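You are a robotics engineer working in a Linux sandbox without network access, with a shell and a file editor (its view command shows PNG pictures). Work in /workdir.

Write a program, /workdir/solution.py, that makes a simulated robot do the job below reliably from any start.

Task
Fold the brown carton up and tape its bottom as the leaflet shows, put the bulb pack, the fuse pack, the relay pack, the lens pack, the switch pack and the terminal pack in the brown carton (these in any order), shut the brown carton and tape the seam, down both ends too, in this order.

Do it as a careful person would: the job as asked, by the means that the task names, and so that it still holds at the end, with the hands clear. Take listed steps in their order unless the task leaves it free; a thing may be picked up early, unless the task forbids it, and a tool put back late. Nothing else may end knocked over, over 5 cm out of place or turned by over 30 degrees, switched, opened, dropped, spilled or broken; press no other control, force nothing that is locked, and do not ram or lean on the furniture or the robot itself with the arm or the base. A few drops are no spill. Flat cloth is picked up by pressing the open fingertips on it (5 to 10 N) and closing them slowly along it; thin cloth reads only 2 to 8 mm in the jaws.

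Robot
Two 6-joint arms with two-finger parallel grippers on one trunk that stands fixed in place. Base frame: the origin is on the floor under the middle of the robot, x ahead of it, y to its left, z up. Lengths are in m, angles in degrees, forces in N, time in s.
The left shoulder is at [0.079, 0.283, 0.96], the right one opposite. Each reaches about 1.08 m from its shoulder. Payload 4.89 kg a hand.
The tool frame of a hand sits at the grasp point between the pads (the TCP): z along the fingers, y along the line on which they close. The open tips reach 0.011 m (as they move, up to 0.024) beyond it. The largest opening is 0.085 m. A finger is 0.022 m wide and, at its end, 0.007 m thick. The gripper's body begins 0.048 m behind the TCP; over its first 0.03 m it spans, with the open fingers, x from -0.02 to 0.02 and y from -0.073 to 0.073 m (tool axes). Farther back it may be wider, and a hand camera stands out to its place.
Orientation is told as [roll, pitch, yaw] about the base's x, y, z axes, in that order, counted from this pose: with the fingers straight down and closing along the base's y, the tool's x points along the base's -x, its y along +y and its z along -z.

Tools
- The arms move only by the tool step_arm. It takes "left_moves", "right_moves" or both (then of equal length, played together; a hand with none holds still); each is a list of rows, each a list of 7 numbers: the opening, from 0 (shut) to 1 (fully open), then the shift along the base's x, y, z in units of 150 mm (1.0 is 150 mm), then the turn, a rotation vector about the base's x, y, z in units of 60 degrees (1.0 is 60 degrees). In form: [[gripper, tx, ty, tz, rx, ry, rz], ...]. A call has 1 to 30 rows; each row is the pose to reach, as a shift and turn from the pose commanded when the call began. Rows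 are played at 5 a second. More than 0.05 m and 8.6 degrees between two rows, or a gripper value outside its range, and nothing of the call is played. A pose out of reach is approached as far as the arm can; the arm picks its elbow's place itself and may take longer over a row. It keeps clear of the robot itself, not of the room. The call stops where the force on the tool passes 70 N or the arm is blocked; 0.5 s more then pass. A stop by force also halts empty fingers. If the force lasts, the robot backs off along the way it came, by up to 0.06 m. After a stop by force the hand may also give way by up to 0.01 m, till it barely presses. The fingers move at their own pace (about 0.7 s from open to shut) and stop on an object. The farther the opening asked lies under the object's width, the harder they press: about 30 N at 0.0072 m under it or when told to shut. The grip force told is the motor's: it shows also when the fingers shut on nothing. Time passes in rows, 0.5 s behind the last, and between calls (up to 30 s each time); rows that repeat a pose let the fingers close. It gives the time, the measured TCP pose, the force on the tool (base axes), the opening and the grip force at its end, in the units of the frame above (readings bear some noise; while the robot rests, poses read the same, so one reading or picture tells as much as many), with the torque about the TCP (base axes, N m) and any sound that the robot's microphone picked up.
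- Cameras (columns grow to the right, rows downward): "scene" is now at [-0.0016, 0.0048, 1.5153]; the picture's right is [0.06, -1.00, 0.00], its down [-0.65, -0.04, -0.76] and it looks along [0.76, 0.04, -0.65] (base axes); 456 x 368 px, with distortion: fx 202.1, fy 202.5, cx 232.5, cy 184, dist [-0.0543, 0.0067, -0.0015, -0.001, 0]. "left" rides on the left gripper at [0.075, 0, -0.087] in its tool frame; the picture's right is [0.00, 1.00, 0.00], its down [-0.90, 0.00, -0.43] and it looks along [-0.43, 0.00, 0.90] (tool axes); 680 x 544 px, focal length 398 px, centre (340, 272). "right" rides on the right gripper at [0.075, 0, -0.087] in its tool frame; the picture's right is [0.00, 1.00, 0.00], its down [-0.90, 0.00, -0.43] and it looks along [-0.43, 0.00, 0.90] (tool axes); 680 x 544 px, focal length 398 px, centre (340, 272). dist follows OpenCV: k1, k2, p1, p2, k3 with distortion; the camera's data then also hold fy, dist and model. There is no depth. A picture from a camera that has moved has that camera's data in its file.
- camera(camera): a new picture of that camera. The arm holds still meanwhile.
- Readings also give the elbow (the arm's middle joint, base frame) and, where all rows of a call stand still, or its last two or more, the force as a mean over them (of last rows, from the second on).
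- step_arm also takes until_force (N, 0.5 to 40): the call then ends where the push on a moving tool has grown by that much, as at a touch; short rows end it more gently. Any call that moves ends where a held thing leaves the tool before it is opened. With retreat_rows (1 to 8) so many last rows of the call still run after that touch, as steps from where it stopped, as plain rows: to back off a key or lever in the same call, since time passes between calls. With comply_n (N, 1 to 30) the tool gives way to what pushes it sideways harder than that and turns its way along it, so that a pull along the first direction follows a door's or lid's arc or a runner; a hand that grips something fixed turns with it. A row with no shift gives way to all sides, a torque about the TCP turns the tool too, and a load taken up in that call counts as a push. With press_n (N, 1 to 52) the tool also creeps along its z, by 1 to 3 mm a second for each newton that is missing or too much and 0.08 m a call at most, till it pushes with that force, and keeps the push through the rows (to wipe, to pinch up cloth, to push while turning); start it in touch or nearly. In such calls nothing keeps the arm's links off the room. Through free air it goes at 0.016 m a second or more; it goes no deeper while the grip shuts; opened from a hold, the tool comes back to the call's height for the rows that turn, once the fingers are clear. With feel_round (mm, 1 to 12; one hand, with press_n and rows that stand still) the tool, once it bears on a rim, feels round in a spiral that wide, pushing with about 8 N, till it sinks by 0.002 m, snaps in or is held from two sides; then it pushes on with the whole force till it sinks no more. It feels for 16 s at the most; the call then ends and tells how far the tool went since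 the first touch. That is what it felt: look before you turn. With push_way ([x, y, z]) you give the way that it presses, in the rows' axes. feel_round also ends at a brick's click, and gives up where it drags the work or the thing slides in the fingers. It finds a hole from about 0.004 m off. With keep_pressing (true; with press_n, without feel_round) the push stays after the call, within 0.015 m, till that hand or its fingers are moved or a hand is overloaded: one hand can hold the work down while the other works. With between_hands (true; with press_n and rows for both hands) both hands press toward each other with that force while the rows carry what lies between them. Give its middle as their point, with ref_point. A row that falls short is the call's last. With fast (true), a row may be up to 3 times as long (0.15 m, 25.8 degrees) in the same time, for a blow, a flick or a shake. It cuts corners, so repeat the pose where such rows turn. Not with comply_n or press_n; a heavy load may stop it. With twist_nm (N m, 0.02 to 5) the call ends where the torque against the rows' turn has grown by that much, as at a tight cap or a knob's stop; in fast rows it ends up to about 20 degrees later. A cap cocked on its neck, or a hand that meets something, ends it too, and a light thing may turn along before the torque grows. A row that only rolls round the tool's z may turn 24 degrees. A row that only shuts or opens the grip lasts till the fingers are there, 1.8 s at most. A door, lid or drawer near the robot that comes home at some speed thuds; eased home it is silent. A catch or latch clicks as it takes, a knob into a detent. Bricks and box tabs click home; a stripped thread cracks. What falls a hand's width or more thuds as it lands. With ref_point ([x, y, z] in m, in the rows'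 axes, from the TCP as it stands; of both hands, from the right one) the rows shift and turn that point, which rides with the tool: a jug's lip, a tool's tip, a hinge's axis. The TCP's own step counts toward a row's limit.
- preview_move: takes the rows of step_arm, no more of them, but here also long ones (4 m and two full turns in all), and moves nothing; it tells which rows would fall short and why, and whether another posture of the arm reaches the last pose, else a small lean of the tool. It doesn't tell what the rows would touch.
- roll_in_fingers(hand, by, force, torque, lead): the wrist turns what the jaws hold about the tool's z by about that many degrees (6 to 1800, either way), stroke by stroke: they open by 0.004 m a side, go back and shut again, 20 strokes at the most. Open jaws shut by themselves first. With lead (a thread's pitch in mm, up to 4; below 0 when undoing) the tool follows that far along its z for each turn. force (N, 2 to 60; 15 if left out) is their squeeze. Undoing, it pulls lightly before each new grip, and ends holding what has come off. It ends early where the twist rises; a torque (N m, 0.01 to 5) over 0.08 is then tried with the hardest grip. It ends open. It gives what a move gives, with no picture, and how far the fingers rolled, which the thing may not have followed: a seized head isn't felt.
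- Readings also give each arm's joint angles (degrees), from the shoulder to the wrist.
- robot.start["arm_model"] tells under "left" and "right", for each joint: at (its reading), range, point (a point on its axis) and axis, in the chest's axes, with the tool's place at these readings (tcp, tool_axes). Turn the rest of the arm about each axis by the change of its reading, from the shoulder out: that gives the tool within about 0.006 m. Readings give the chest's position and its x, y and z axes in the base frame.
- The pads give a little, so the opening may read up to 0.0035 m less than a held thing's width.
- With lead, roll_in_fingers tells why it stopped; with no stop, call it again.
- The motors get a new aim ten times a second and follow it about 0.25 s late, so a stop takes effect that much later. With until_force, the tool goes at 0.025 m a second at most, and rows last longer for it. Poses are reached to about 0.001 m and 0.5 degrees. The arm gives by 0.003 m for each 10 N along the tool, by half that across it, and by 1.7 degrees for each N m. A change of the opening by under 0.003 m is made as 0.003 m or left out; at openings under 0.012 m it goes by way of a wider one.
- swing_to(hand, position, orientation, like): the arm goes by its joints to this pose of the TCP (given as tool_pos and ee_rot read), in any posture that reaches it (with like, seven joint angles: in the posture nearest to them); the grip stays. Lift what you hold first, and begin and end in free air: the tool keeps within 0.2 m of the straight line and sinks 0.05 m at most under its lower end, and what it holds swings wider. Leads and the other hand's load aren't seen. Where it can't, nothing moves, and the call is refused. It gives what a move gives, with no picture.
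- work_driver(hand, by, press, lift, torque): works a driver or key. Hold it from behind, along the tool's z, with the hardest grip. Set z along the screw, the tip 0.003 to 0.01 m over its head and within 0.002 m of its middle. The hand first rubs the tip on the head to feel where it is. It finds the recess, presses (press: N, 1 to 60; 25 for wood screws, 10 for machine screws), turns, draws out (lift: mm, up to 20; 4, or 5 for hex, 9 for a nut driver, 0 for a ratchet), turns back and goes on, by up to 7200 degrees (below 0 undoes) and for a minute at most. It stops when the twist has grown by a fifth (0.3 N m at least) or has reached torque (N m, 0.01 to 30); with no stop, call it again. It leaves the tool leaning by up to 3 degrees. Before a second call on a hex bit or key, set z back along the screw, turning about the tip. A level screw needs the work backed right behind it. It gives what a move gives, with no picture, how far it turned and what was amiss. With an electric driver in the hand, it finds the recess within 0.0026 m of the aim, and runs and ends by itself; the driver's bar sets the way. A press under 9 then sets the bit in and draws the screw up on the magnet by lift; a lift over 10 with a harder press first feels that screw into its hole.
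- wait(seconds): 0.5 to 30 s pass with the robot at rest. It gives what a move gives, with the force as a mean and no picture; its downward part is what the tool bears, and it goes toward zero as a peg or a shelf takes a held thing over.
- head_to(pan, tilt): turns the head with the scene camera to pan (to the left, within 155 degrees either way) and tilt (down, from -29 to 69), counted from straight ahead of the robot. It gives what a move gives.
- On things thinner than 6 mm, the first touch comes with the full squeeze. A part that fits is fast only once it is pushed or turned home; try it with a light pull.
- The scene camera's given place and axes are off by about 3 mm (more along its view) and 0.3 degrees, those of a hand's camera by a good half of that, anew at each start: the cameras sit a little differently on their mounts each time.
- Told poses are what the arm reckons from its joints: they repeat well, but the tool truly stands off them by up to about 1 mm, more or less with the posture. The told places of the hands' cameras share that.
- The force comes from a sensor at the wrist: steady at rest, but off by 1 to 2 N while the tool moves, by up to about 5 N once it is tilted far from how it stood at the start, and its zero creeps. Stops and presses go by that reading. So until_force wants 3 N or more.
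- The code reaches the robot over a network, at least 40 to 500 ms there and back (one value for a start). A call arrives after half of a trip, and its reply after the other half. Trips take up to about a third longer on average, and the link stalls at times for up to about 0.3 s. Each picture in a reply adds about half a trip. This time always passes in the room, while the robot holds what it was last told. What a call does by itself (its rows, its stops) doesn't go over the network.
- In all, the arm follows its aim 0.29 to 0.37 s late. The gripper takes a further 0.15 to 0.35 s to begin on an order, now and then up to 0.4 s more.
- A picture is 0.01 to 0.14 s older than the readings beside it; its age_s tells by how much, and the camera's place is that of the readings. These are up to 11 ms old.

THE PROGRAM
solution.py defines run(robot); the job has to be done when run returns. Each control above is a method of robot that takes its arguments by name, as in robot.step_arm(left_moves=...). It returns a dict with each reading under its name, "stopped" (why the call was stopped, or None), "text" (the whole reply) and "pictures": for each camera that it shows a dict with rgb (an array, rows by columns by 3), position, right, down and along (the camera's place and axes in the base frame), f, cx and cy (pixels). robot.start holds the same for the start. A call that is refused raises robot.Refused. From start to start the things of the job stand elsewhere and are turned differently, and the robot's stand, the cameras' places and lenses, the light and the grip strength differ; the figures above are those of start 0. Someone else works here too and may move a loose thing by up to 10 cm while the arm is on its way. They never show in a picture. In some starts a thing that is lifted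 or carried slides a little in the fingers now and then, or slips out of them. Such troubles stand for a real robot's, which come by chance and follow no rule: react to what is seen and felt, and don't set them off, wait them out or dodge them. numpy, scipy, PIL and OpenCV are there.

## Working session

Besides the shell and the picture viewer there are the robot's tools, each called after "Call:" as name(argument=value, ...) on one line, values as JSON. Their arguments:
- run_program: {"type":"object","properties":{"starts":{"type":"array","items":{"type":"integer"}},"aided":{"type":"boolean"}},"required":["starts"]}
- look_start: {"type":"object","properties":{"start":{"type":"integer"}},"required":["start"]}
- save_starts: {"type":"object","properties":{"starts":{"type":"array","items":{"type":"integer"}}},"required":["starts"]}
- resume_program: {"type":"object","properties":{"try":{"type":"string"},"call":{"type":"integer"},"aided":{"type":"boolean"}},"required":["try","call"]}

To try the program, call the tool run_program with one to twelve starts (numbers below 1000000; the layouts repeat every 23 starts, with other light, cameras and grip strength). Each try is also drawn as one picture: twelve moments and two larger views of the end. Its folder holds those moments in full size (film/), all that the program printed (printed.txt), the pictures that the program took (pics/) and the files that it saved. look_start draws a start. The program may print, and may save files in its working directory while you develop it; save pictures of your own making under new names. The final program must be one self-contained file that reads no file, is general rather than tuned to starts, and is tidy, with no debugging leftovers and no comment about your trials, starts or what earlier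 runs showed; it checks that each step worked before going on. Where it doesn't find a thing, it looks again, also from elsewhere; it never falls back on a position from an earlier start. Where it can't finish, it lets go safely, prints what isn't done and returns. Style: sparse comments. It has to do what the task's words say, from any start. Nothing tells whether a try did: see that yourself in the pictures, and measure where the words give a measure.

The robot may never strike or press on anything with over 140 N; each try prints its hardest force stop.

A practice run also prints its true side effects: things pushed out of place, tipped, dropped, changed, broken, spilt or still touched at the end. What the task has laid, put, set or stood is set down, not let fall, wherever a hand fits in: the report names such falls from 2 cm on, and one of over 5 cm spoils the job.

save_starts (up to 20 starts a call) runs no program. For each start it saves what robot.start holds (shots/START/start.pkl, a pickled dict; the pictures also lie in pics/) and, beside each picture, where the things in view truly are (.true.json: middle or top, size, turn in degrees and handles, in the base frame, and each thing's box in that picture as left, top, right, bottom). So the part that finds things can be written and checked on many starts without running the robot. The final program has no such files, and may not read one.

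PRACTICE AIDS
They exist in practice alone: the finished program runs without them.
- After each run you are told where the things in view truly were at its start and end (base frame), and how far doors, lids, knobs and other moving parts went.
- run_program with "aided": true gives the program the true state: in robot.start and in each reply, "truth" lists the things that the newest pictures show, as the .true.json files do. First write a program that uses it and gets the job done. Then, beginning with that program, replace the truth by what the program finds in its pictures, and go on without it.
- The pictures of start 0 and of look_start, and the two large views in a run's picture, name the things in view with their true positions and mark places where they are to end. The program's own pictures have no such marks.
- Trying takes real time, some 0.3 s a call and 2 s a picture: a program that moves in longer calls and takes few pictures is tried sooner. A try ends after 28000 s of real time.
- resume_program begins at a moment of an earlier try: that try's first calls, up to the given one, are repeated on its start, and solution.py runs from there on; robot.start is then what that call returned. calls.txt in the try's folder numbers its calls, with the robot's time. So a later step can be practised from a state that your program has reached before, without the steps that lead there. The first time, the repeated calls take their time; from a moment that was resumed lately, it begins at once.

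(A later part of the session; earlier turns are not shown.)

```bash
cd /workdir && cat src/a_geo.py src/c_arms.py
```

```text
"""Folds up a carton, tapes its bottom, packs it, shuts it and tapes its top, with two arms."""
import contextlib
import itertools
import math
import re
from collections import namedtuple
from dataclasses import dataclass, replace

import cv2
import numpy as np
from scipy.ndimage import gaussian_filter1d
from scipy.spatial.transform import Rotation

EX, EY, EZ = np.eye(3)
DOWN = np.diag([-1.0, 1.0, -1.0])
LEFT, RIGHT = 'left', 'right'
SIDE = {LEFT: 1, RIGHT: -1}
OTHER = {LEFT: RIGHT, RIGHT: LEFT}
TABLE = 0.72
LONG, SHORT, WALL, FLAP, CARD = 0.21, 0.15, 0.096, 0.076, 0.0036
PACK = (0.052, 0.042, 0.036)
SPAN = 0.085
CAMERA = np.array([0.075, 0, -0.087])

Pose = namedtuple('Pose', 'p R g')
Box = namedtuple('Box', 'c R half')


class Failed(Exception):
    pass


class Slipped(Failed):
    pass


# ---------------------------------------------------------------- geometry

def vec(*a):
    return np.array(a, float)


def unit(v):
    return v / np.linalg.norm(v)


def sin(deg):
    return math.sin(math.radians(deg))


def cos(deg):
    return math.cos(math.radians(deg))


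def cross(a, b):
    return vec(a[1] * b[2] - a[2] * b[1], a[2] * b[0] - a[0] * b[2], a[0] * b[1] - a[1] * b[0])


def wrap(deg, period=360):
    return (deg + period / 2) % period - period / 2


def heading(deg):
    return vec(cos(deg), sin(deg), 0)


def bearing(v):
    return math.degrees(math.atan2(v[1], v[0]))


def turn(axis, deg):
    x, y, z = unit(axis)
    k = np.array([[0, -z, y], [z, 0, -x], [-y, x, 0]])
    return np.eye(3) + sin(deg) * k + (1 - cos(deg)) * k @ k


def rotvec(R):
    return np.degrees(Rotation.from_matrix(R).as_rotvec())


def axes(x, y):
    return np.column_stack([x, y, cross(x, y)])


def frame(z, y):
    """Tool axes with the fingers along z, closing as nearly along y as that allows."""
    z = unit(z)
    y = unit(y - z * (y @ z))
    return np.column_stack([cross(y, z), y, z])


def leaning(yaw, lean):
    """Tool axes with the fingers swung from straight down toward the heading yaw."""
    return frame(heading(yaw) * sin(lean) - EZ * cos(lean), heading(yaw + 90))


def shifted(pose, by, g=None):
    return Pose(pose.p + by, pose.R, pose.g if g is None else g)


def backed(pose, by, g=None):
    return shifted(pose, -by * pose.R[:, 2], g)


def carried(pose, R, source, target):
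    """The pose that moves a held thing's point source to target and turns the thing by R."""
    return Pose(target + R @ (pose.p - source), R @ pose.R, pose.g)


def steps(a, b, most):
    return np.linspace(a, b, max(1, math.ceil(abs(b - a) / most)) + 1)[1:]


def tip_reach(g):
    """How far the fingertips stand beyond the TCP at the opening g."""
    return math.sqrt(0.0568 ** 2 - (g * SPAN / 2 - 0.0054) ** 2) - 0.032


def tips_at(point, R, g):
    return Pose(point - R[:, 2] * tip_reach(g), R, g)


def touching(point, normal, R, g):
    """The pose that sets the fingertips' nearest corner on the plane through point."""
    half = 0.011 * abs(R[:, 0] @ normal) + (g * SPAN / 2 + 0.007) * abs(R[:, 1] @ normal)
    return tips_at(point + normal * half, R, g)


def gap(balls, boxes):
    """The least distance between balls (rows of x, y, z, radius) and boxes."""
    if not len(boxes) or not len(balls):
        return 1.0
    c, R, half = (np.array(v) for v in zip(*boxes))
    d = np.abs((balls[None, :, :3] - c[:, None]) @ R) - half[:, None]
    d = np.linalg.norm(np.maximum(d, 0), axis=2) + np.minimum(d.max(axis=2), 0)
    return float((d - balls[:, 3]).min())


def over(box, points, beyond=0.0):
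    """Whether points (x, y) lie over a level box, or by no more than beyond outside it."""
    return (np.abs((points - box.c[:2]) @ box.R[:2, :2]) < box.half[:2] + beyond).all(axis=-1)


def apart(a, b):
    return float((np.linalg.norm(a[:, None, :3] - b[None, :, :3], axis=2) - a[:, None, 3] - b[None, :, 3]).min())


def placed(balls, p, R):
    return np.column_stack([balls[:, :3] @ R.T + p, balls[:, 3]])


# ---------------------------------------------------------------- the arms

UPPER, FORE, OFFSET, WRIST, TOOL = 0.425, 0.392, 0.134, 0.1, 0.242
LIMITS = np.array([[-170, 170], [-95, 112], [2, 164], [-66, 273], [-170, 170], [-175, 175]])
BODY = np.array([[0, 0, -0.26, 0.046], [0, 0, -0.21, 0.044], [0, 0, -0.165, 0.042], [0, 0, -0.125, 0.04],
                 [0, 0, -0.1, 0.034], [-0.046, 0, -0.094, 0.016], [-0.046, 0, -0.112, 0.016],
                 [0.08, 0, -0.098, 0.018], [0.058, 0, -0.11, 0.01],
                 [0, 0.052, -0.088, 0.019], [0, -0.052, -0.088, 0.019]])


def shoulder(h):
    return vec(0.06, 0.42 * SIDE[h], 0.96)


def joints(h, pose):
    """The six joint angles for a tool pose with the elbow up, or None out of reach."""
    k, (x, y, z) = SIDE[h], pose.R.T
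    d = pose.p - TOOL * z - shoulder(h)
    radius = math.hypot(d[0], d[1])
    if radius < 0.2:
        return None
    head = bearing(d) + k * math.degrees(math.asin(OFFSET / radius))
    ahead, across = heading(head), heading(head + 90)
    link = unit(cross(z, across))
    d = d - WRIST * link
    far, high = d @ ahead, d[2]
    c = (far ** 2 + high ** 2 - UPPER ** 2 - FORE ** 2) / (2 * UPPER * FORE)
    if abs(c) > 1:
        return None
    bend = math.degrees(math.acos(c))
    lift = bearing((high, far)) - bearing((UPPER + FORE * c, FORE * sin(bend)))
    return vec(-k * head, lift, bend, (lift + bend + bearing((link @ ahead, link[2])) + 76) % 360 - 76,
               bearing((-k * z @ across, z @ cross(across, link))), -k * bearing((-link @ x, link @ y)))


def chain(h, q):
    """Elbow, forearm end, first wrist point, wrist, the arm plane's outer normal and the tool axes."""
    k = SIDE[h]
    ahead, across = heading(-k * q[0]), heading(90 - k * q[0])
    elbow = shoulder(h) + UPPER * (ahead * sin(q[1]) + EZ * cos(q[1]))
    end = elbow + FORE * (ahead * sin(q[1] + q[2]) + EZ * cos(q[1] + q[2]))
    rise = q[3] - q[1] - q[2]
    link = ahead * cos(rise) + EZ * sin(rise)
    z = cross(across, link) * sin(q[4]) - k * across * cos(q[4])
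    x = k * cross(z, link) * sin(q[5]) - link * cos(q[5])
    first = end - k * across * OFFSET
    return elbow, end, first, first + WRIST * link, k * across, axes(x, cross(z, x))


def tool_pose(h, q, g):
    *_, wrist, _, R = chain(h, q)
    return Pose(wrist + TOOL * R[:, 2], R, g)


def freedom(q):
    """Room left to the reach and the joint limits, in metres or their like."""
    stretch = math.sqrt(UPPER ** 2 + FORE ** 2 + 2 * UPPER * FORE * cos(q[2]))
    limit = min((q - LIMITS[:, 0]).min(), (LIMITS[:, 1] - q).min(), q[4] - 12, 168 - q[4])
    return min(UPPER + FORE - stretch, limit * 0.0025)


def hand_balls(pose, fingers=True):
    w = pose.g * SPAN / 2
    tip = tip_reach(pose.g)
    rows = [(0.036 + w * 0.55, -0.066, 0.016), (0.016 + w, tip - 0.06, 0.017)]
    if fingers:
        rows += [(0.006 + w, tip - 0.035, 0.012), (0.002 + w, tip - 0.02, 0.01), (0.001 + w, tip - 0.008, 0.008)]
    pairs = [(0, s * y, z, r) for y, z, r in rows for s in (1, -1)]
    return placed(np.vstack([BODY, pairs]), pose.p, pose.R)


def link_balls(h, q):
    elbow, end, first, wrist, out, _ = chain(h, q)
    rows = [(*(elbow + (end - elbow) * t), 0.046) for t in np.linspace(0.15, 1, 7)]
    rows += [(*(shoulder(h) + (elbow - shoulder(h)) * t - out * 0.138), 0.065) for t in np.linspace(0.4, 1, 5)]
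    rows += [(*p, 0.047) for p in (end + out * 0.015, (end + first) / 2, first * 1.2 - wrist * 0.2, (first + wrist) / 2)]
    return np.array(rows + [(*elbow, 0.07)])


# ---------------------------------------------------------------- the things

FLAPS = {'near': ('short', -1), 'far': ('short', 1), 'right': ('long', -1), 'left': ('long', 1)}


@dataclass(frozen=True)
class Carton:
    """The walls' middle, the seam's heading, the corner angle and how far the upper flaps are folded in.

    The seam runs along e from the near flap to the far one, and f points to the left of it."""
    x: float
    y: float
    yaw: float
    stance: str = 'inverted'
    corner: float = 90.0
    near: float = 0.0
    far: float = 0.0
    right: float = 0.0
    left: float = 0.0

    @property
    def e(self):
        return heading(self.yaw)

    @property
    def f(self):
        return heading(self.yaw + 90)

    @property
    def middle(self):
        height = {'flat': 0, 'inverted': FLAP + WALL / 2, 'side': CARD + SHORT / 2, 'upright': CARD + WALL / 2}
        return vec(self.x, self.y, TABLE + height[self.stance])

    def at(self, e, f, z):
        return self.middle + self.e * e + self.f * f + EZ * z

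    def on_lid(self, e, f, z):
        return self.at(e, f, WALL / 2 + CARD + z)

    @property
    def inside(self):
        return Box(self.middle, axes(self.e, self.f), vec(LONG, SHORT, WALL) / 2)

    def crease(self, name):
        """Middle, direction and outward normal of an upper flap's crease."""
        kind, k = FLAPS[name]
        d = heading(self.yaw + self.corner)
        if kind == 'long':
            return self.middle + k * d * SHORT / 2 + EZ * WALL / 2, self.e, k * self.f
        return self.at(k * LONG / 2, 0, WALL / 2 - 0.004), d, k * cross(d, EZ)

    def flap(self, name, angle=None):
        """The crease's middle and direction, the way up the flap and its outer normal."""
        angle = getattr(self, name) if angle is None else angle
        crease, along, out = self.crease(name)
        return crease, along, EZ * cos(angle) - out * sin(angle), out * cos(angle) + EZ * sin(angle)

    def boxes(self):
        e, f, mid, R = self.e, self.f, self.middle, axes(self.e, self.f)
        if self.stance == 'flat':
            layers = (-0.075, 0.105, 0.124, 0.0018, 0.0018), (0.075, 0.105, 0.124, 0.009, 0.003), (-0.105, 0.075, 0.12, 0.0075, 0.003)
            return [Box(mid + e * s + EZ * z, R, vec(a, b, c)) for s, a, b, z, c in layers]
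        if self.stance == 'side':
            return [Box(mid - f * (FLAP - CARD) / 2, R, vec(LONG / 2 + CARD, (WALL + FLAP + CARD) / 2, SHORT / 2 + CARD))]
        out = []
        for name, (kind, _) in FLAPS.items():
            half = (LONG if kind == 'long' else SHORT) / 2
            crease, along, normal = self.crease(name)
            foot = TABLE + 0.004 * (kind == 'short')
            out.append(Box(vec(*crease[:2], (foot + crease[2]) / 2) + normal * CARD / 2, np.column_stack([along, normal, EZ]),
                           vec(half + 0.002, CARD / 2, (crease[2] - foot) / 2)))
            *_, up, normal = self.flap(name)
            out.append(Box(crease + up * FLAP / 2 + normal * CARD / 2, np.column_stack([along, normal, up]),
                           vec(half - 0.0025, CARD / 2, FLAP / 2)))
        return out


@dataclass(frozen=True)
class Pack:
    x: float
    y: float
    yaw: float
    floor: float
    size: tuple = PACK

    @property
    def middle(self):
        return vec(self.x, self.y, self.floor + self.size[2] / 2)

    def boxes(self):
        return [Box(self.middle, turn(EZ, self.yaw), vec(*self.size) / 2)]


# The tape gun's own axes: x along the handle toward the head, y toward the roll, z along the roll's axis.
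HANDLE, ROLL, ROLLER = vec(0.045, 0, 0.004), vec(0.129, 0.027, 0), vec(0.2345, -0.032, 0)
ROLL_RADIUS, ROLLER_RADIUS, TAPE = 0.0535, 0.012, 0.05
GUN_BALLS = np.array([[-0.045, 0, 0, 0.02], [0, 0, 0, 0.02], [0.07, 0.02, 0, 0.03], [0.129, 0.027, 0, 0.059],
                      [0.19, 0, 0, 0.04], [0.2345, -0.032, 0, 0.028]])


@dataclass(frozen=True)
class Gun:
    x: float
    y: float
    yaw: float

    @property
    def middle(self):
        return vec(self.x, self.y, TABLE + 0.029)

    def boxes(self):
        R = turn(EZ, self.yaw)
        parts = ((0.005, 0, 0.066, 0.011, 0.017), (0.129, 0.027, 0.055, 0.055, 0.029), (0.21, -0.015, 0.04, 0.035, 0.029))
        return [Box(self.middle + R @ vec(x, y, 0), R, vec(*half)) for x, y, *half in parts]


class Handle(Gun):
    def boxes(self):
        return super().boxes()[:1]


# ---------------------------------------------------------------- moving

def between(a, b, step, angle):
    """Poses from a (left out) to b in even steps, with b's opening."""
    swing = Rotation.from_matrix(b.R @ a.R.T).as_rotvec()
    count = max(1, math.ceil(max(math.dist(a.p, b.p) / step, math.degrees(np.linalg.norm(swing)) / angle) - 1e-6))
    return [Pose(a.p + (b.p - a.p) * i / count, Rotation.from_rotvec(swing * i / count).as_matrix() @ a.R, b.g)
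            for i in range(1, count + 1)]


def arm_balls(h, q, pose, load=None, fingers=True):
    parts = [link_balls(h, q), hand_balls(pose, fingers)]
    return np.vstack(parts if load is None else parts + [placed(load, pose.p, pose.R)])


def margin(ways, boxes, work=(), load=None, least=-1.0):
    """The least room that the arms have along their ways; only the fingers may meet the work.

    Gives up as soon as it is below least."""
    room, before = 1.0, {}
    for i in range(max(map(len, ways.values()))):
        arms = []
        for h, way in ways.items():
            pose = way[min(i, len(way) - 1)]
            q = joints(h, pose)
            if q is None or np.abs(q - before.get(h, q)).max() > 170:
                return -1.0
            before[h] = q
            room = min(room, freedom(q))
            if room < least:
                return room
            arms.append(arm_balls(h, q, pose, (load or {}).get(h)))
            room = min(room, gap(arms[-1], boxes), gap(arm_balls(h, q, pose, fingers=False), work))
        if len(arms) == 2:
            room = min(room, apart(*arms) - 0.01)
        if room < least:
            break
    return room


def best(options, rate, enough=0.012, need=-0.003):
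    """The first option that is rated enough, or else the best one, with its rating."""
    found, top = None, need
    for option in options:
        room = rate(option, top)
        if room > top:
            found, top = option, room
            if room >= enough:
                break
    return found, top


def choose(options, rate, enough=0.012, need=-0.003):
    found, _ = best(options, rate, enough, need)
    if found is None:
        raise Failed('there is no room for the arms')
    return found


def raised(q, by):
    return q - vec(0, by, 0, by, 0, 0)


def joint_way(h, stops, g, step=0.04):
    """The joint angles and poses along straight joint moves."""
    way = []
    for a, b in zip(stops, stops[1:]):
        d = np.abs(b - a)
        length = d[0] + d[1] + 0.7 * d[2] + 0.3 * (d[3] + d[4])
        swing = d[0] + abs((b - a) @ vec(0, 1, 1, -1, 0, 0)) + d[4] + d[5]
        count = max(1, math.ceil(max(math.radians(length) * 0.75 / step, swing / 10)))
        way += [a + (b - a) * i / count for i in range(1, count + 1)]
    return [(q, tool_pose(h, q, g)) for q in way]


class Arms:
    """The robot, with the poses last asked of its hands and the balls round what they carry."""

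    def __init__(self, robot):
        self.robot, self.reading = robot, robot.start
        self.aim = {h: self.pose(h) for h in SIDE}
        self.load = dict.fromkeys(SIDE)

    def pose(self, h):
        R = Rotation.from_euler('xyz', self.reading[h + '_ee_rot'], degrees=True).as_matrix() @ DOWN
        return Pose(vec(*self.reading[h + '_tool_pos']), R, min(1.0, max(0.0, self.width(h) / SPAN)))

    def width(self, h):
        return self.reading[h + '_gripper_width']

    def squeeze(self, h):
        return self.reading[h + '_gripper_force']

    def force(self, h):
        return vec(*self.reading[h + '_force'])

    def angles(self, h):
        return np.delete(vec(*self.reading[h + '_joint angles']), 2)

    def balls(self, h, loaded=True):
        return arm_balls(h, self.angles(h), self.pose(h), self.load[h] if loaded else None)

    def wait(self, seconds=0.5):
        self.reading = self.robot.wait(seconds=seconds)

    def play(self, ways, step=0.04, angle=8, guard=None):
        """Plays the hands' ways together, pose by pose; tells whether they got to the end."""
        rows = {h: [] for h in ways}
        for i in range(max(map(len, ways.values()))):
            pairs = {h: (rows[h][-1] if rows[h] else self.aim[h], way[min(i, len(way) - 1)]) for h, way in ways.items()}
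            count = max(len(between(a, b, step, angle)) for a, b in pairs.values())
            for h, (a, b) in pairs.items():
                swing = np.linalg.norm(rotvec(b.R @ a.R.T))
                part = between(a, b, math.dist(a.p, b.p) / count + 1e-9, swing / count + 1e-9)
                rows[h] += part + [b] * (count - len(part))
        done, total = 0, len(next(iter(rows.values())))
        while done < total:
            moves = {h + '_moves': [[float(v) for v in (r.g, *(r.p - self.aim[h].p) / 0.15, *rotvec(r.R @ self.aim[h].R.T) / 60)]
                                    for r in way[done:done + 30]] for h, way in rows.items()}
            self.reading = self.robot.step_arm(**moves, **({'until_force': guard} if guard else {}))
            why = self.reading['stopped']
            short = [h for h in ways if re.search(h + ' hand (out of reach|would meet)', self.reading['text'])]
            self.aim.update({h: way[done:done + 30][-1] for h, way in rows.items()})
            for h in SIDE if why else short:
                self.aim[h] = self.pose(h)._replace(g=self.aim[h].g)
            self.check_loads()
            row = re.search(r'row (\d+)', why or '')
            if row and 'left the tool' in why:
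                done += max(1, int(row.group(1)) - 1)
            elif why or short:
                return False
            else:
                done += 30
        return True

    def check_loads(self):
        for h in SIDE:
            if self.load[h] is not None and (self.squeeze(h) < 0.8 or self.width(h) < 0.015):
                self.load[h] = None
                raise Slipped('a thing has slipped out of the %s hand' % h)

    def do(self, ways, **how):
        if not self.play(ways, **how):
            raise Failed(self.reading['stopped'] or 'a hand fell short')

    def move(self, h, *way, **how):
        self.do({h: way}, **how)

    def grip(self, **openings):
        self.play({h: [self.aim[h]._replace(g=g)] * 3 for h, g in openings.items()})

    def gripping(self, ways):
        """The ways with the grips kept as they are."""
        return {h: [pose._replace(g=self.aim[h].g) for pose in way] for h, way in ways.items()}

    def route(self, h, goal, boxes):
        """A way through free air to goal, arching as little as will do."""
        first, last, other = joints(h, self.aim[h]), joints(h, goal), self.balls(OTHER[h])
        if last is None:
            raise Failed('a place is out of reach')
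        first = self.angles(h) if first is None else first
        g = max(goal.g, self.aim[h].g)

        def room(q, pose):
            balls = arm_balls(h, q, pose, self.load[h])
            return min(gap(balls, boxes), apart(balls, other) - 0.01)

        def rate(way, least):
            found = 1.0
            for q, pose in way:
                # close to its ends, a way need not have more room than they have
                slack = max(0.0, *(0.03 - r - 0.25 * math.dist(pose.p, p) for p, r in ends))
                found = min(found, room(q, pose) + slack, 1.0 if (q > LIMITS[:, 0]).all() else -1.0)
                if found < least:
                    break
            return found

        ends = [(pose.p, room(q, pose._replace(g=g))) for q, pose in ((first, self.aim[h]), (last, goal))]
        rest = joints(h, REST[h])
        arches = sorted(itertools.product((0, 5, 10, 17, 26), repeat=2), key=sum)
        stops = ([first] + [raised(first, a)] * (a > 0) + via + [raised(last, b)] * (b > 0) + [last]
                 for via in ([], [raised((first + last) / 2, 20)], [rest]) for a, b in arches)
        way = choose((joint_way(h, s, goal.g) for s in stops), rate, enough=0.027, need=0.008)
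        return [pose for _, pose in way[:-1]] + [goal]

    def look(self, *hands):
        self.wait()
        balls = np.vstack([self.balls(h, loaded=False) for h in SIDE])
        return [View(self.robot.camera(camera=h)['pictures'][h], balls) for h in hands]


REST = {LEFT: Pose(vec(0.58, 0.3, 1.15), DOWN, 1.0), RIGHT: Pose(vec(0.58, -0.55, 1.15), DOWN, 1.0)}
```

```bash
cd /workdir && sed -n 1,420p src/e_job.py
```

```text
# ---------------------------------------------------------------- the job

FLIPS = list(itertools.product((1, -1), repeat=2))
OPENINGS = list(itertools.product((20, 28, 36), (0, 10, 20)))
SQUARINGS = [(lean, bend, left, -right) for bend in (0, 20) for lean in (0, 15) for left, right in FLIPS]
SHORT_FOLDS = [(leans, *flips) for leans in ((20, 20), (10, 10), (0, 0), (20, 0)) for flips in FLIPS]
SIDE_HOLDS = [(50,), (58,), (42,)]
TIPPINGS = list(itertools.product((45, 30, 60, 20), (60, 75, 45, 90), (1, -1)))
SHIFTINGS = list(itertools.product(('right', 'left'), (0, 20, -20), (1, -1)))
SURVEYS = [((0.66, 0.06, 1.22, 5), (0.66, -0.44, 1.22, 5)), ((0.68, 0.25, 1.25, 8), (0.68, -0.62, 1.25, 8)),
           ((0.62, -0.05, 1.15, 18), (0.62, -0.35, 1.15, 18))]
VIEWPOINTS = [(swing, slant) for slant in (36, 44, 52) for swing in (12, 25, 0)]
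STEEP_VIEWPOINTS = [(swing, slant) for slant in (8, 18, 27) for swing in (12, 0)] + VIEWPOINTS
END_VIEWPOINTS = [(swing, slant) for slant in (46, 38) for swing in (75, 65, 85)]
SLOTS = [(-1, 1), (-1, -1), (1, 1), (1, -1), (0, 1), (0, -1)]
STOWING_GRIPS = [(1, lean) for lean in (6, -20, 0, 12, -14, -26)]
RELAY_GRIPS = [(across, lean) for lean in (0, 15, 30, -15, 42) for across in (1, 0)]
GUN_LEAN, GUN_SAG = 35, 6
GUN_GRIPS = [(GUN_LEAN, 0)] + [(lean, half) for lean in (15, 0, -20) for half in (0, 1)]
OVERSHEAR = 138
HOLDING, ROLLING = 19, 7.5


def footprint(boxes):
    points, _ = edge_points(boxes, 0.02)
    return np.column_stack([points, np.zeros(len(points))])


def walls(carton):
    return carton.boxes()[::2] if carton.stance in ('inverted', 'upright') else carton.boxes()


def gun_balls(hold):
    return placed(GUN_BALLS, hold.roller - hold.R @ ROLLER, hold.R)


def riding(pack, before, after):
    """A pack in the carton, after that has moved."""
    x, y, _ = after.middle + turn(EZ, after.yaw - before.yaw) @ (pack.middle - before.middle)
    return replace(pack, x=x, y=y, yaw=pack.yaw + after.yaw - before.yaw)


def lies_on(upper, lower):
    return upper.floor > lower.floor + 0.02 and over(lower.boxes()[0], upper.middle[:2], 0.015)


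def moved(a, b):
    return math.hypot(a.x - b.x, a.y - b.y) + abs(wrap(a.yaw - b.yaw, 180)) * 0.002


class Job(Arms):
    def __init__(self, robot):
        super().__init__(robot)
        self.white = {}
        self.edge = self.end = self.tray = self.carton = self.gun = self.gun_place = self.hold = None
        self.packs, self.packed = {}, {}
        self.bearers = ()

    # -------------------------------------------------------- what stands where

    def table(self):
        return Box(vec(self.edge + 0.4, -0.4, TABLE - 0.04), np.eye(3), vec(0.4, 1.0, 0.04))

    def things(self, but=None):
        """What stands on the table, apart from the carton and the pack named."""
        boxes = [Box(vec(self.edge + 0.62, -0.4, TABLE), np.eye(3), vec(0.2, 1.0, 0.2))]
        boxes += self.gun.boxes() if self.gun and not self.hold else []
        if self.packs or self.packed:
            return boxes + [self.tray] + [pack.boxes()[0] for name, pack in {**self.packs, **self.packed}.items() if name != but]
        return boxes + [self.tray, self.tray._replace(half=self.tray.half + (-0.02, -0.02, 0.03))]

    def scenery(self, but=None):
        return [self.table()] + self.things(but)

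    def on_table(self, overhang=-0.004):
        return (MAP[..., 0] > self.edge - overhang) & (MAP[..., 0] < self.edge + 0.45) & (MAP[..., 1] < self.end - 0.004)

    def travel(self, h, goal):
        boxes = self.scenery() + self.carton.boxes() if self.carton else [Box(vec(1.0, 0, 0.7), np.eye(3), vec(0.5, 1.5, 0.12))]
        self.move(h, *self.route(h, goal, boxes))

    def park(self, h):
        self.travel(h, REST[h]._replace(g=self.aim[h].g))

    def arrive(self, ways):
        """Takes the hands to the first poses of their ways; one that is in the other's way makes room first."""
        goals = {h: way[0] for h, way in ways.items()}
        for h, goal in goals.items():
            there = arm_balls(h, joints(h, goal), goal, self.load[h])
            if apart(there, self.balls(OTHER[h])) < 0.03 and math.dist(self.aim[h].p, goal.p) > 0.03:
                self.park(OTHER[h])
            self.travel(h, goal)

    def views(self, *hands):
        views = self.look(*hands)
        for h, view in zip(hands, views):
            if h not in self.white:
                self.white[h] = table_white(view)
            view.balance(self.white[h])
        return views

    def overview(self, poses):
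        self.arrive({h: [Pose(vec(x, y, z), leaning(0, lean), 1)] for h, (x, y, z, lean) in zip(SIDE, poses)})
        return self.views(LEFT, RIGHT)

    def survey(self):
        views, carton = [], None
        for poses in SURVEYS:
            views += self.overview(poses)
            self.edge, self.end = find_table(views) or (None, None)
            if self.edge:
                self.tray = self.tray or find_tray(views, self.on_table())
                self.gun = self.gun or find_gun(views, self.on_table())
                carton = carton or find_flat_carton(views, self.on_table(), self.edge)
            if self.tray and self.gun and carton:
                self.carton = carton
                return
        raise Failed('the carton, the tray or the tape gun was not found')

    def view_of(self, target, viewpoints, distance):
        """Pictures of a place, from viewpoints that the hands have room to take."""
        boxes = self.scenery() + self.carton.boxes()
        resting = {h: [self.aim[h]] for h in SIDE if h not in viewpoints}

        def rate(ways, least):
            room = margin(ways, boxes, least=least)
            return min(room, margin({**ways, **resting}, [], least=least)) if resting else room

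        options = itertools.product(*([(h, [viewing(h, target, *o, distance)]) for o in viewpoints[h]] for h in viewpoints))
        self.arrive(choose(map(dict, options), rate, 0.025))
        return self.views(*viewpoints)

    def see_carton(self, free=(), viewpoints=dict.fromkeys(SIDE, VIEWPOINTS), others=()):
        """Measures the carton's place and the angles named in free; searches round, also for the other guesses, if it is not there."""
        guess = self.carton
        for distance in (0.42, 0.52):
            views = self.view_of(guess.middle + EZ * 0.02, viewpoints, distance)
            found = fit_carton(views, guess, self.edge, 0.02, free)
            if found[1] < 0.65:
                found = max(found, *(search_carton(views, g, self.edge, free) for g in (guess, *others)), key=quality_of)
            if found[1] > 0.55:
                self.carton = found[0]
                self.packed = {name: riding(pack, guess, self.carton) for name, pack in self.packed.items()}
                return views
        raise Failed('the carton was not found')

    def stays(self, hands):
        return outline_fit(self.views(*hands), self.carton, self.edge) > 0.3

    def prepare(self, build, options, work=walls, boxes=None):
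        """Chooses a plan, hovers at its start and makes sure that the carton is still where the plan has it."""
        for _ in range(3):
            carton = self.carton
            option = choose(options, lambda o, least: margin(flattened(build(carton, *o)), boxes or self.scenery(),
                                                             work(carton), self.load, least))
            plan = build(carton, *option)
            self.arrive(plan['hover'])
            if self.stays(plan['hover']):
                return plan
            self.see_carton()
            if moved(carton, self.carton) < 0.008:
                self.arrive(plan['hover'])
                return build(self.carton, *option)
        raise Failed('the carton does not stay in place')

    def pinch(self, *hands):
        self.grip(**dict.fromkeys(hands, 0.0))
        self.check_pinch(*hands)

    def check_pinch(self, *hands):
        if not all(0.001 < self.width(h) < 0.009 for h in hands):
            raise Failed('a flap is not in the fingers')

    # -------------------------------------------------------- folding

    def spots(self, carton, yaws, insets, clear):
        """Places for the carton, as far to the left as the other things allow."""
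        things = self.things()
        for inset, yaw in itertools.product(insets, yaws):
            places = (replace(carton, x=self.edge + inset, y=y, yaw=yaw) for y in np.arange(-0.14, -0.5, -0.01))
            yield from itertools.islice((spot for spot in places if gap(footprint(walls(spot)), things) > clear), 1)

    def work_spot(self, stance, clears):
        """Where both arms have room to square, shut and tape the carton."""
        hold = gun_hold(GUN_LEAN + GUN_SAG)

        def rate(spot, least):
            tasks = [(lambda *o: short_flaps_plan(spot, 125, *o), SHORT_FOLDS, None),
                     (lambda *o: taping_plan(spot, hold, *o), SIDE_HOLDS, None)]
            if stance == 'inverted':
                tasks.append((lambda *o: squaring_plan(sheared(spot), spot, OVERSHEAR, *o), SQUARINGS, None))
            room = 1.0
            for build, options, load in tasks:
                room = min(room, best(options, lambda o, low: margin(flattened(build(*o)), [self.table()], (), load, low), need=least)[1])
                if room <= least:
                    break
            return room

        blank = Carton(0, 0, 0, stance)
        return choose((spot for clear in clears for spot in self.spots(blank, (-48, -54, -42), (0.105, 0.09, 0.078), clear)), rate)

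    def draw_carton_near(self):
        """Slides the flat carton to where both hands reach it, if it does not lie there."""
        flat, things = self.carton, self.things()

        def rate(place, least):
            if gap(footprint(blended(flat, place, 0.5).boxes()), things) < min(0.0, gap(footprint(flat.boxes()), things) - 0.001):
                return -1.0
            return best(OPENINGS, lambda o, low: margin(flattened(opening_plan(place, *o)), things, [self.table()], least=low), 0.008, least)[1]

        if rate(flat, -1.0) < 0.004:
            yaws = np.clip(flat.yaw, -100, -75), -90, -80
            goal = choose((spot for clear in (0.025, 0.012, 0.002) for spot in self.spots(flat, yaws, (0.12, 0.14, 0.1), clear)), rate, 0.008)
            plan = self.prepare(lambda carton: dragging_plan(carton, goal), [()])
            self.do(plan['near'])
            self.do(plan['drag'], step=0.005)
            self.do(plan['leave'])
            self.carton = goal
            self.see_carton()

    def stand_carton(self):
        self.draw_carton_near()
        self.spot = self.work_spot('inverted', (0.03, 0.018))
        plan = self.prepare(opening_plan, OPENINGS, work=lambda flat: [self.table()], boxes=self.things())
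        self.do(plan['near'], step=0.02)
        self.do(plan['pin'], step=0.004)
        self.do(plan['scoop'], step=0.003)
        self.do(plan['reach'], step=0.004, angle=3)
        self.pinch(RIGHT)
        self.do(plan['open'], step=0.02)
        self.do(plan['leave'])
        self.check_pinch(RIGHT)
        self.park(LEFT)
        standing = sheared(self.spot)
        plan = standing_plan(self.aim[RIGHT], standing)
        self.bearers = RIGHT,
        self.do(plan['swing'], step=0.02, angle=5)
        self.check_pinch(RIGHT)
        self.do(plan['stand'], step=0.005)
        self.bearers = ()
        self.grip(right=0.3)
        self.do(plan['leave'])
        self.carton = standing
        self.see_carton(('corner',))

    def square_carton(self):
        for _ in range(3):
            plan = self.prepare(lambda carton, *o: squaring_plan(carton, self.spot, OVERSHEAR, *o), SQUARINGS)
            self.do(plan['reach'], step=0.015, guard=12)
            self.pinch(LEFT, RIGHT)
            self.do(plan['shear'], step=0.02)
            self.do(plan['square'], step=0.02)
            self.grip(left=0.6, right=0.6)
            self.do(plan['leave'])
            self.carton = self.spot
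            self.see_carton(('corner',))
            if abs(self.carton.corner - 90) < 6:
                self.carton = replace(self.carton, corner=90)
                return
        raise Failed('the carton does not stay square')

    def fold_short_flaps(self):
        for enough in (57, 50, 45):
            plan = self.prepare(lambda carton, *o: short_flaps_plan(carton, 125, *o), SHORT_FOLDS)
            self.do(plan['fold'], step=0.02, guard=20)
            self.do(plan['leave'])
            self.carton = replace(self.carton, near=62, far=62)
            self.see_carton(('near', 'far'))
            if min(self.carton.near, self.carton.far) > enough:
                return
        raise Failed('the short flaps do not stay down')

    def fold_long_flaps(self):
        """Ends with the left hand holding both flaps shut."""
        plan = self.prepare(long_flaps_plan, [()])
        self.do(plan['reach'], step=0.02)
        self.pinch(LEFT)
        self.do(plan['press'], step=0.02, guard=25)
        self.do(plan['lay'], guard=25)
        self.do(plan['cross'])
        self.do(plan['shut right'], step=0.02, guard=25)
        self.do(plan['ease'])
        self.grip(left=0.25)
        self.do(plan['change'])
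        self.hold_shut(plan)

    def shut_again(self):
        plan = self.prepare(shutting_plan, [()])
        self.do(plan['reach'], step=0.02, guard=12)
        self.do(plan['shut right'], step=0.02, guard=25)
        self.hold_shut(plan)

    def hold_shut(self, plan):
        self.carton = replace(self.carton, near=90, far=90, left=90, right=90)
        free = self.resting_force(LEFT)
        self.do(plan['shut left'], step=0.015)
        self.do(plan['leave'])
        self.bear(LEFT, lambda x: {LEFT: [straddling(self.carton, 90, -x)]}, -EZ, HOLDING, free, 0.012)
        self.see_carton(viewpoints={RIGHT: VIEWPOINTS})

    # -------------------------------------------------------- taping

    def see_gun(self):
        places = [self.gun.middle + heading(self.gun.yaw) * 0.04] * 2 + [(self.gun.middle + self.carton.middle) / 2, vec(self.edge + 0.15, -0.6, TABLE)]
        for place, distance in zip(places, (0.36, 0.5, 0.5, 0.55)):
            views = self.view_of(place, {RIGHT: STEEP_VIEWPOINTS}, distance)
            gun, quality = fit_gun(views, self.gun, 0.008)
            gun = gun if quality > 0.8 else find_gun(views, self.on_table(0.18))
            print('   gun', fmt(gun), quality)
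            if gun:
                self.gun = gun
                return
        raise Failed('the tape gun was not found')

    def take_gun(self):
        """Lifts the gun; tells whether that is with the grip for taping, which a fallen gun may not allow."""
        boxes = [self.table(), self.tray] + self.carton.boxes()

        def rate(grip, least):
            grasps = [on_handle(gun, *grip) for gun in (self.gun, self.gun_place or self.gun)]
            return min(margin({RIGHT: [backed(grasp, 0.12), grasp]}, boxes, least=least) for grasp in grasps)

        for _ in range(3):
            self.see_gun()
            lean, half_turns = choose(GUN_GRIPS, rate, 0.001)
            grasp = on_handle(self.gun, lean, half_turns)
            self.travel(RIGHT, backed(grasp, 0.12))
            quality = fit_gun(self.views(RIGHT), self.gun, 0.003)[1]
            print('   gun', quality, lean, half_turns)
            if quality > 0.6:
                break
        else:
            raise Failed('the tape gun does not stay in place')
        self.move(RIGHT, grasp, step=0.02, guard=12)
        self.grip(right=0.0)
        if not 0.015 < self.width(RIGHT) < 0.03:
            raise Failed('the handle of the tape gun is not in the fingers')
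        self.gun_place = self.gun_place or self.gun
        self.hold = gun_hold(lean + GUN_SAG, half_turns)
        self.load[RIGHT] = gun_balls(self.hold)
        self.move(RIGHT, up(grasp, 0.01, 0), step=0.005)
        self.move(RIGHT, up(grasp, 0.05, 0), step=0.015)
        return (lean, half_turns) == GUN_GRIPS[0]

    def gun_rest(self):
        """The right hand with the held gun lying in its place."""
        R = turn(EZ, self.gun_place.yaw) @ self.hold.R.T
        return Pose(self.gun_place.middle + turn(EZ, self.gun_place.yaw) @ ROLLER - R @ self.hold.roller, R, 0)

    def put_gun_down(self):
        rest = self.gun_rest()
        self.travel(RIGHT, up(rest, 0.036))
        self.move(RIGHT, rest, step=0.004)
        self.gun, self.hold, self.load[RIGHT] = self.gun_place, None, None
        self.grip(right=0.6)
        self.move(RIGHT, backed(rest, 0.11, 0.6))

    def check_loads(self):
        try:
            super().check_loads()
        except Slipped:
            if self.hold:
                hand = self.pose(RIGHT)
                self.gun, self.hold = Gun(*hand.p[:2], bearing(hand.R @ self.hold.R[:, 0])), None
            raise

    def low_way(self, start):
        def rate(way, least):
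            return min(margin({RIGHT: way}, [self.table()], least=least),
                       margin({RIGHT: way}, self.things() + self.carton.boxes(), load=self.load, least=least))

        return choose((bringing_way(self.carton, self.hold, start, (self.edge + 0.18, self.carton.y - aside), yaw)
                       for yaw in (-80, -60, -40) for aside in (0.38, 0.42)), rate, 0.008)

    def fetch_gun(self):
        """Brings the gun to the far end of the seam, and measures how it lies in the fingers."""
        for _ in range(5):
            with contextlib.suppress(Slipped):
                if not self.take_gun():
                    self.put_gun_down()
                    continue
                empty, = self.views(LEFT)
                self.move(RIGHT, *self.low_way(self.aim[RIGHT]), step=0.03)
                hold = find_roller(*self.views(LEFT), empty, self.pose(RIGHT), self.hold)
                print('   hold', hold and '%.4f %.1f' % (np.linalg.norm(hold.roller), np.degrees(np.arccos(-hold.R[0, 0]))))
                if hold:
                    self.hold, self.load[RIGHT] = hold, gun_balls(hold)
                    return
                self.put_gun_down()
        raise Failed('the tape gun does not get to the carton')

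    def put_gun_back(self):
        for _ in range(4):
            with contextlib.suppress(Slipped):
                if not self.hold:
                    self.take_gun()
                self.put_gun_down()
                return
        raise Failed('the tape gun does not get back to its place')

    def bear(self, h, stage, way, force, free, extra):
        """Finds the extra press in a stage that makes a hand push along way with about that force."""
        for tolerance in (0.1, 0.1, 0.1, 0.15, 0.2, 0.3, 0.35, 0.35):
            self.do(stage(extra), step=0.003)
            missing = force + (self.resting_force(h) - free) @ way
            print('   bear %.4f %.1f' % (extra, force - missing))
            if -0.25 * force < missing < tolerance * force:
                return extra
            extra += float(np.clip(missing / 1200, -0.004, 0.004))
        raise Failed('the carton is not felt where it should be')

    def resting_force(self, h):
        self.wait()
        return self.force(h)

    def tape_seam(self):
        carton = self.carton
        lean, = choose(SIDE_HOLDS, lambda o, least: margin(flattened(taping_plan(carton, self.hold, *o)), [self.table()], least=least))
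```

```bash
cd /workdir && sed -n 421,800p src/e_job.py; cat src/z_run.py
```

```text
        def plan(**press):
            return taping_plan(carton, self.hold, lean, **press)

        hanging = self.force(RIGHT)
        self.do(plan()['behind'], step=0.02)
        far = self.bear(RIGHT, lambda x: plan(far=x)['far wall'], -carton.e, ROLLING, self.resting_force(RIGHT), -0.003)
        self.do(plan(far=far)['rise'], step=0.005)
        lid = self.bear(RIGHT, lambda x: plan(lid=x)['lid'], -EZ, ROLLING, hanging, 0.0)
        self.do(plan(lid=lid)['first third'], step=0.005)
        self.do(plan()['change'])
        self.bear(LEFT, lambda x: plan(beside=x)['beside'], -EZ, HOLDING, self.resting_force(LEFT), 0.004)
        self.do(plan(lid=lid)['seam'], step=0.006)
        self.do(plan(lid=lid)['corner'], step=0.004)
        free = self.resting_force(RIGHT)
        near = self.bear(RIGHT, lambda x: plan(lid=lid, near=x)['near wall'], carton.e, ROLLING, free, -0.001)
        self.do(plan(near=near)['sink'], step=0.004)
        print('   sunk', (self.resting_force(RIGHT) - free) @ carton.e, self.force(LEFT))
        self.do(plan()['part'], step=0.008)
        with contextlib.suppress(Slipped):
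            self.do(plan()['back'])
            self.move(RIGHT, *self.low_way(self.gun_rest())[::-1], step=0.03)

    def seal(self):
        if self.carton.right > 35:
            self.shut_again()
        else:
            if max(self.carton.left, self.carton.right) > 12:
                self.spread_flaps(60)
            self.fold_short_flaps()
            self.fold_long_flaps()
        self.fetch_gun()
        self.tape_seam()
        self.put_gun_back()
        self.check_tape()

    def check_tape(self):
        views = self.see_carton(viewpoints={LEFT: VIEWPOINTS, RIGHT: END_VIEWPOINTS})
        shares = [tape_share(views, self.carton, k) for k in (-1, 0, 1)]
        print('   tape', shares)
        if min(shares) < 0.7:
            raise Failed('the tape does not lie along the seam and down both ends')

    # -------------------------------------------------------- turning over

    def tip_carton(self):
        carton = self.carton

        def options(h, goal, least):
            def rate(o, low):
                way = tipping_way(carton, goal, h, *o, 0.003)
                return min(margin({h: sum(way.values(), [])}, self.scenery(), least=low),
                           margin({h: way['hover'] + way['near']}, [], carton.boxes()) + 0.005,
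                           margin({h: way['leave']}, [], goal.boxes()) + 0.005)
            return best(TIPPINGS, rate, 0.015, least)

        goal = choose(self.spots(tipped(carton), (-88, -80, -96), (0.1, 0.085, 0.12), 0.03),
                      lambda spot, least: min(options(h, spot, least)[1] for h in (RIGHT, LEFT)))
        ways = {h: options(h, goal, -0.003)[0] for h in SIDE}

        def build(carton, press=0.002):
            return joined(*(tipping_way(carton, goal, h, *ways[h], press) for h in SIDE))

        plan = self.prepare(build, [()], work=lambda carton: [])
        self.do(plan['near'], step=0.02)
        self.wait()
        free, press = self.force(RIGHT) - self.force(LEFT), -0.001
        for _ in range(8):
            plan = build(self.carton, press)
            self.do(plan['squeeze'], step=0.002)
            self.wait()
            squeeze = (self.force(RIGHT) - self.force(LEFT) - free) @ carton.e / 2
            if squeeze > 9:
                break
            press += 0.0015 if squeeze < 5 else 0.001
        else:
            raise Failed('the hands do not meet the carton')
        self.bearers = LEFT, RIGHT
        self.do(plan['carry'], step=0.015, angle=5)
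        self.do(plan['set'], step=0.004)
        self.bearers = ()
        self.do(plan['leave'], step=0.015)
        self.carton = goal
        self.see_carton(others=[carton])

    def turn_over(self):
        while self.carton.stance != 'upright':
            self.tip_carton()

    def shift_carton(self, goal):
        self.park(LEFT)
        plan = self.prepare(lambda carton, *o: shifting_plan(carton, goal, *o), SHIFTINGS)
        self.do(plan['reach'], step=0.015, guard=12)
        self.pinch(RIGHT)
        self.do(plan['slide'], step=0.015, angle=5)
        self.grip(right=0.4)
        self.do(plan['leave'])
        self.carton = replace(self.carton, x=goal.x, y=goal.y, yaw=goal.yaw)
        self.see_carton()

    def open_wide(self):
        self.spot = self.work_spot('upright', (0.05, 0.035, 0.02))
        if moved(self.carton, self.spot) > 0.015:
            self.shift_carton(self.spot)
        for beyond in (82, 88, 88):
            self.spread_flaps(beyond)
            if max(self.carton.left, self.carton.right) < -26:
                return
        raise Failed('the long flaps do not stay apart')

    def spread_flaps(self, beyond):
        plan = self.prepare(lambda carton, *o: spreading_plan(carton, beyond, *o), [(20, -1), (20, 1), (35, -1), (35, 1)])
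        self.do(plan['spread'], step=0.02, guard=20)
        self.do(plan['leave'])
        self.carton = replace(self.carton, left=46 - beyond, right=46 - beyond)
        self.see_carton(('left', 'right'))

    # -------------------------------------------------------- packing

    def floor_at(self, x, y):
        if over(self.carton.inside, vec(x, y)):
            return TABLE + 1.5 * CARD
        return TABLE + 0.004 * over(self.tray, vec(x, y))

    def note_pack(self, name, pack):
        self.packs.pop(name, None)
        self.packed.pop(name, None)
        (self.packed if over(self.carton.inside, pack.middle[:2]) else self.packs)[name] = pack

    def seek_packs(self, names, place):
        """Looks for packs round place, and then all over the work area."""
        names = list(names)
        for name in names:
            self.packed.pop(name, None)
        for target, distance, radius in ((place, 0.3, 0.22), (self.carton.middle, 0.36, 0.2), (place, 0.45, 0.4), (self.carton.middle, 0.5, 0.5)):
            h = LEFT if target[1] > self.carton.y + 0.1 else RIGHT
            self.park(OTHER[h])
            view, = self.view_of(target, {h: STEEP_VIEWPOINTS}, distance)
            region = self.on_table() & (np.linalg.norm(MAP - target[:2], axis=2) < radius)
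            for name in list(names):
                known = [pack.boxes()[0] for other, pack in {**self.packs, **self.packed}.items() if other not in names]
                pack = find_pack(view, name, region, self.floor_at, self.carton.boxes() + self.gun.boxes() + known)
                print('   #%d seek %s' % (self.robot.n, name), pack and pack_error(self.robot.truth, name, pack))
                if pack:
                    self.note_pack(name, pack)
                    names.remove(name)
            if not names:
                return
        raise Failed('the %s pack was not found' % names[0])

    def pack_stays(self, name, h):
        """Measures a pack anew from close by; tells whether it is about where it was thought to be."""
        pack = {**self.packs, **self.packed}[name]
        (view,), hidden = self.views(h), self.things(name) + self.carton.boxes()
        if name in self.packed and bears_label(view, name, pack, hidden):
            return True
        found, quality = fit_pack(view, name, pack, (0, 90), hidden)
        print('   #%d %s q%.2f' % (self.robot.n, name, quality), found and pack_error(self.robot.truth, name, found))
        if quality > 0.7:
            self.note_pack(name, replace(found, yaw=pack.yaw + wrap(found.yaw - pack.yaw, 180)))
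        return quality > 0.7

    def best_half(self, build, boxes, least):
        """Which way round the hand has more room for a plan, and how much."""
        return best((0, 1), lambda half, low: margin(flattened(build(half)), boxes, least=low), need=least)

    def best_transfer(self, h, name, pack, berth, grips, least=-0.003):
        """The hand, the grip and the hand's half turns at both ends that suit a transfer best, with their room."""
        boxes = self.scenery(name)[1:] + self.carton.boxes()
        found, top = None, least
        for grip in grips:
            taken, room = self.best_half(lambda half: fetching_plan(h, pack, *grip, half), boxes, top)
            if taken is not None:
                put, left = self.best_half(lambda half: setting_plan(h, berth, *grip, half), boxes, top)
                if put is not None:
                    found, top = (h, grip, taken, put), min(room, left)
            if top > 0.008:
                break
        return found, top

    def berth_for(self, name):
        size, others = self.packs[name].size, [pack.boxes()[0] for pack in self.packed.values()]
        floor = [berth_in(self.carton, size, *slot) for slot in SLOTS]
        tops = [berth_in(self.carton, size, 0, row, box.c[2] + box.half[2]) for row in (1, -1, 0) for box in others
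                if box.c[2] < TABLE + 0.04 and over(box, self.carton.at(0, 0.033 * row, 0)[:2], -0.008)]
        for berth in floor + tops:
            if gap(footprint(berth.pack.boxes()), others) > -0.002:
                yield berth

    def relay_places(self, name):
        """Free places for a pack, those first that both hands reach most easily."""
        things = self.things(name) + self.carton.boxes()
        places = [vec(self.edge + inset, y, TABLE) for inset in np.arange(0.045, 0.3, 0.02) for y in np.arange(self.gun.y, self.end - 0.05, 0.02)]
        for place in sorted(places, key=lambda p: max(math.dist(p, shoulder(LEFT)) - 0.08, math.dist(p, shoulder(RIGHT)))):
            on_tray = over(self.tray, place[:2], -0.045)
            clear = gap(vec([*place[:2], TABLE + 0.02 + 0.03 * on_tray, 0.0]), things) > (0.037 if on_tray else 0.04)
            if clear and not over(self.carton.inside, place[:2]):
                for yaw in range(0, 180, 15):
                    yield Berth(Pack(*place[:2], yaw, self.floor_at(*place[:2]), self.packs[name].size), EX, 0, 0.05)

    def next_move(self, name):
        """A transfer into the carton, or else one to a place from where the right hand can go on."""
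        pack = self.packs[name]
        for berth in self.berth_for(name):
            for h in (RIGHT, LEFT):
                transfer, _ = self.best_transfer(h, name, pack, berth, STOWING_GRIPS)
                if transfer:
                    return berth, transfer
            boxes = self.scenery(name)[1:] + self.carton.boxes()
            grips = [g for g in STOWING_GRIPS if self.best_half(lambda half: setting_plan(RIGHT, berth, *g, half), boxes, -0.003)[0] is not None]
            for relay in self.relay_places(name) if grips else ():
                if any(self.best_half(lambda half: fetching_plan(RIGHT, relay.pack, *g, half), boxes, 0.004)[0] is not None for g in grips):
                    for h in SIDE:
                        transfer, _ = self.best_transfer(h, name, pack, relay, RELAY_GRIPS, 0.001)
                        if transfer:
                            return relay, transfer
        raise Failed('no hand can take the %s pack to the carton' % name)

    def take_pack(self, name, h, *grip):
        """Tells whether the hand has lifted the pack."""
        pack = self.packs[name]
        self.park(OTHER[h])
        self.arrive(fetching_plan(h, pack, *grip)['hover'])
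        if not self.pack_stays(name, h):
            self.seek_packs([name], pack.middle)
            return False
        if moved(pack, self.packs[name]) > 0.04:
            return False
        pack = self.packs[name]
        plan = fetching_plan(h, pack, *grip)
        self.do(plan['hover'])
        if self.play(plan['reach'], step=0.02, guard=10):
            if self.clasp(h, pack.size[grip[0]]):
                self.load[h] = vec([0, 0, 0.02, 0.036])
                self.play(self.gripping(plan['lift']), step=0.015)
                return True
            self.grip(**{h: plan['reach'][h][0].g})
        self.do(plan['hover'])
        return False

    def clasp(self, h, width):
        """Shuts the fingers on a pack no farther than is needed to hold it, since a hard grip crushes it."""
        for under in (0.0013, 0.003, 0.0045):
            self.grip(**{h: (width + 0.004) / SPAN})
            if self.width(h) > width + 0.006:
                break
            self.grip(**{h: (width - under) / SPAN})
            print('   clasp %.4f %.1f' % (self.width(h), self.squeeze(h)))
            if self.squeeze(h) > 2.5:
                return True
        return False

    def lower_pack(self, h, plan):
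        """Takes the held pack to a berth and lets go of it if it gets down there."""
        self.arrive(self.gripping(plan['hover']))
        self.stays([h])
        self.play(self.gripping(plan['sink']), step=0.02, guard=8)
        short = self.pose(h).p[2] - plan['sink'][h][-1].p[2]
        print('   short %.4f %.4f %.1f' % (short, self.width(h), self.squeeze(h)))
        if short > 0.014:
            self.do(self.gripping(plan['hover']), step=0.02)
            return False
        self.load[h] = None
        self.grip(**{h: plan['release'][h][0].g})
        self.do(plan['leave'], step=0.02)
        return True

    def move_pack(self, name):
        berth, (h, grip, taken, put) = self.next_move(name)
        print('   ', name, h, grip, taken, put, fmt(berth.pack), berth.roll)
        if not self.take_pack(name, h, *grip, taken):
            return
        pack = self.packs.pop(name)
        if self.lower_pack(h, setting_plan(h, berth, *grip, put)):
            self.note_pack(name, berth.pack)
            if not self.pack_stays(name, h):
                self.seek_packs([name], berth.pack.middle)
        elif self.lower_pack(h, setting_plan(h, Berth(pack, EX, 0, 0.05), *grip, taken)):
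            self.note_pack(name, pack)
            self.take_stock()
        else:
            raise Failed('there is no place for the %s pack' % name)

    def take_stock(self):
        """Measures the carton anew and makes sure of the packs that are thought to be in it."""
        self.see_carton()
        self.park(LEFT)
        view, = self.view_of(self.carton.middle, {RIGHT: STEEP_VIEWPOINTS}, 0.3)
        there = [name for name, pack in self.packed.items() if bears_label(view, name, pack, self.carton.boxes())]
        there += [name for name, pack in self.packed.items() if any(lies_on(self.packed[upper], pack) for upper in there)]
        missing = [name for name in PACK_TINTS if name not in self.packs and name not in there]
        print('   missing', missing)
        if missing:
            self.seek_packs(missing, self.tray.c)

    def pack_up(self):
        self.seek_packs([name for name in PACK_TINTS if name not in self.packed], self.tray.c)
        for _ in range(24):
            if not self.packs:
                self.take_stock()
            if not self.packs:
                return
            self.move_pack(min(self.packs, key=lambda name: math.dist(self.packs[name].middle, shoulder(RIGHT))))
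        raise Failed('the packs do not get into the carton')

    # -------------------------------------------------------- the whole job

    def let_go(self):
        """Sets down what is held and takes the hands up."""
        if self.hold:
            self.play({RIGHT: [up(self.aim[RIGHT], 0.1)]}, step=0.015)
            self.put_gun_back()
        bearers = self.bearers or [h for h in SIDE if self.load[h] is not None and not self.hold]
        if bearers:
            depth = min(self.aim[h].p[2] for h in bearers) - TABLE - 0.03
            self.play({h: [up(self.aim[h], -depth)] for h in bearers}, step=0.01, guard=6)
        self.hold, self.bearers, self.load = None, (), dict.fromkeys(SIDE)
        self.grip(**{h: min(1.0, self.width(h) / SPAN + 0.15) for h in SIDE})
        for h in SIDE:
            if self.aim[h].p[2] < TABLE + 0.26:
                pose = backed(self.aim[h], 0.04)
                self.play({h: [pose, up(pose, max(0.0, TABLE + 0.26 - pose.p[2]))]}, step=0.02, guard=25)

    def look_again(self):
        """Finds out how the carton has been left."""
        carton = self.carton
        if carton and carton.stance in ('flat', 'side'):
            self.see_carton(others=[tipped(carton)] if carton.stance == 'side' else [])
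        elif carton and carton.right > 35:
            self.carton = replace(carton, left=52, right=52)
            self.see_carton(others=[replace(carton, left=90, right=90)])
        elif carton:
            self.see_carton(('corner', *FLAPS), others=[replace(carton, near=60, far=60)])

    def fold_up(self):
        if not self.carton:
            self.survey()
        if self.carton.stance == 'flat':
            self.stand_carton()
        self.square_carton()

    def withdraw(self):
        self.park(RIGHT)
        self.park(LEFT)

    def work(self):
        """Takes the steps in turn, each up to four times; returns those that are not done and the reason."""
        steps = [('fold the carton up', self.fold_up), ('tape its bottom', self.seal), ('turn it over', self.turn_over),
                 ('open it wide', self.open_wide), ('put the packs in', self.pack_up), ('shut it and tape the seam', self.seal),
                 ('take the hands away', self.withdraw)]
        failures = []
        while steps and len(failures) < 4:
            try:
                if failures:
                    self.let_go()
                    self.look_again()
                steps[0][1]()
                steps, failures = steps[1:], []
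            except (Failed, self.robot.Refused) as failure:
                self.report(failure)
                failures.append(str(failure))
        return [name for name, _ in steps], failures

    def report(self, failure):
        pass


def sheared(spot):
    """How the carton stands, a little short of its spot, before it is squared."""
    return replace(spot, x=spot.x - 0.015 * spot.e[0], y=spot.y - 0.015 * spot.e[1], corner=30)


def run(robot):
    job = Job(robot)
    undone, reasons = job.work()
    if undone:
        for ending in (job.let_go, job.withdraw):
            with contextlib.suppress(Failed, robot.Refused):
                ending()
        print('Not done: %s (%s).' % (', '.join(undone), reasons[0]))
```

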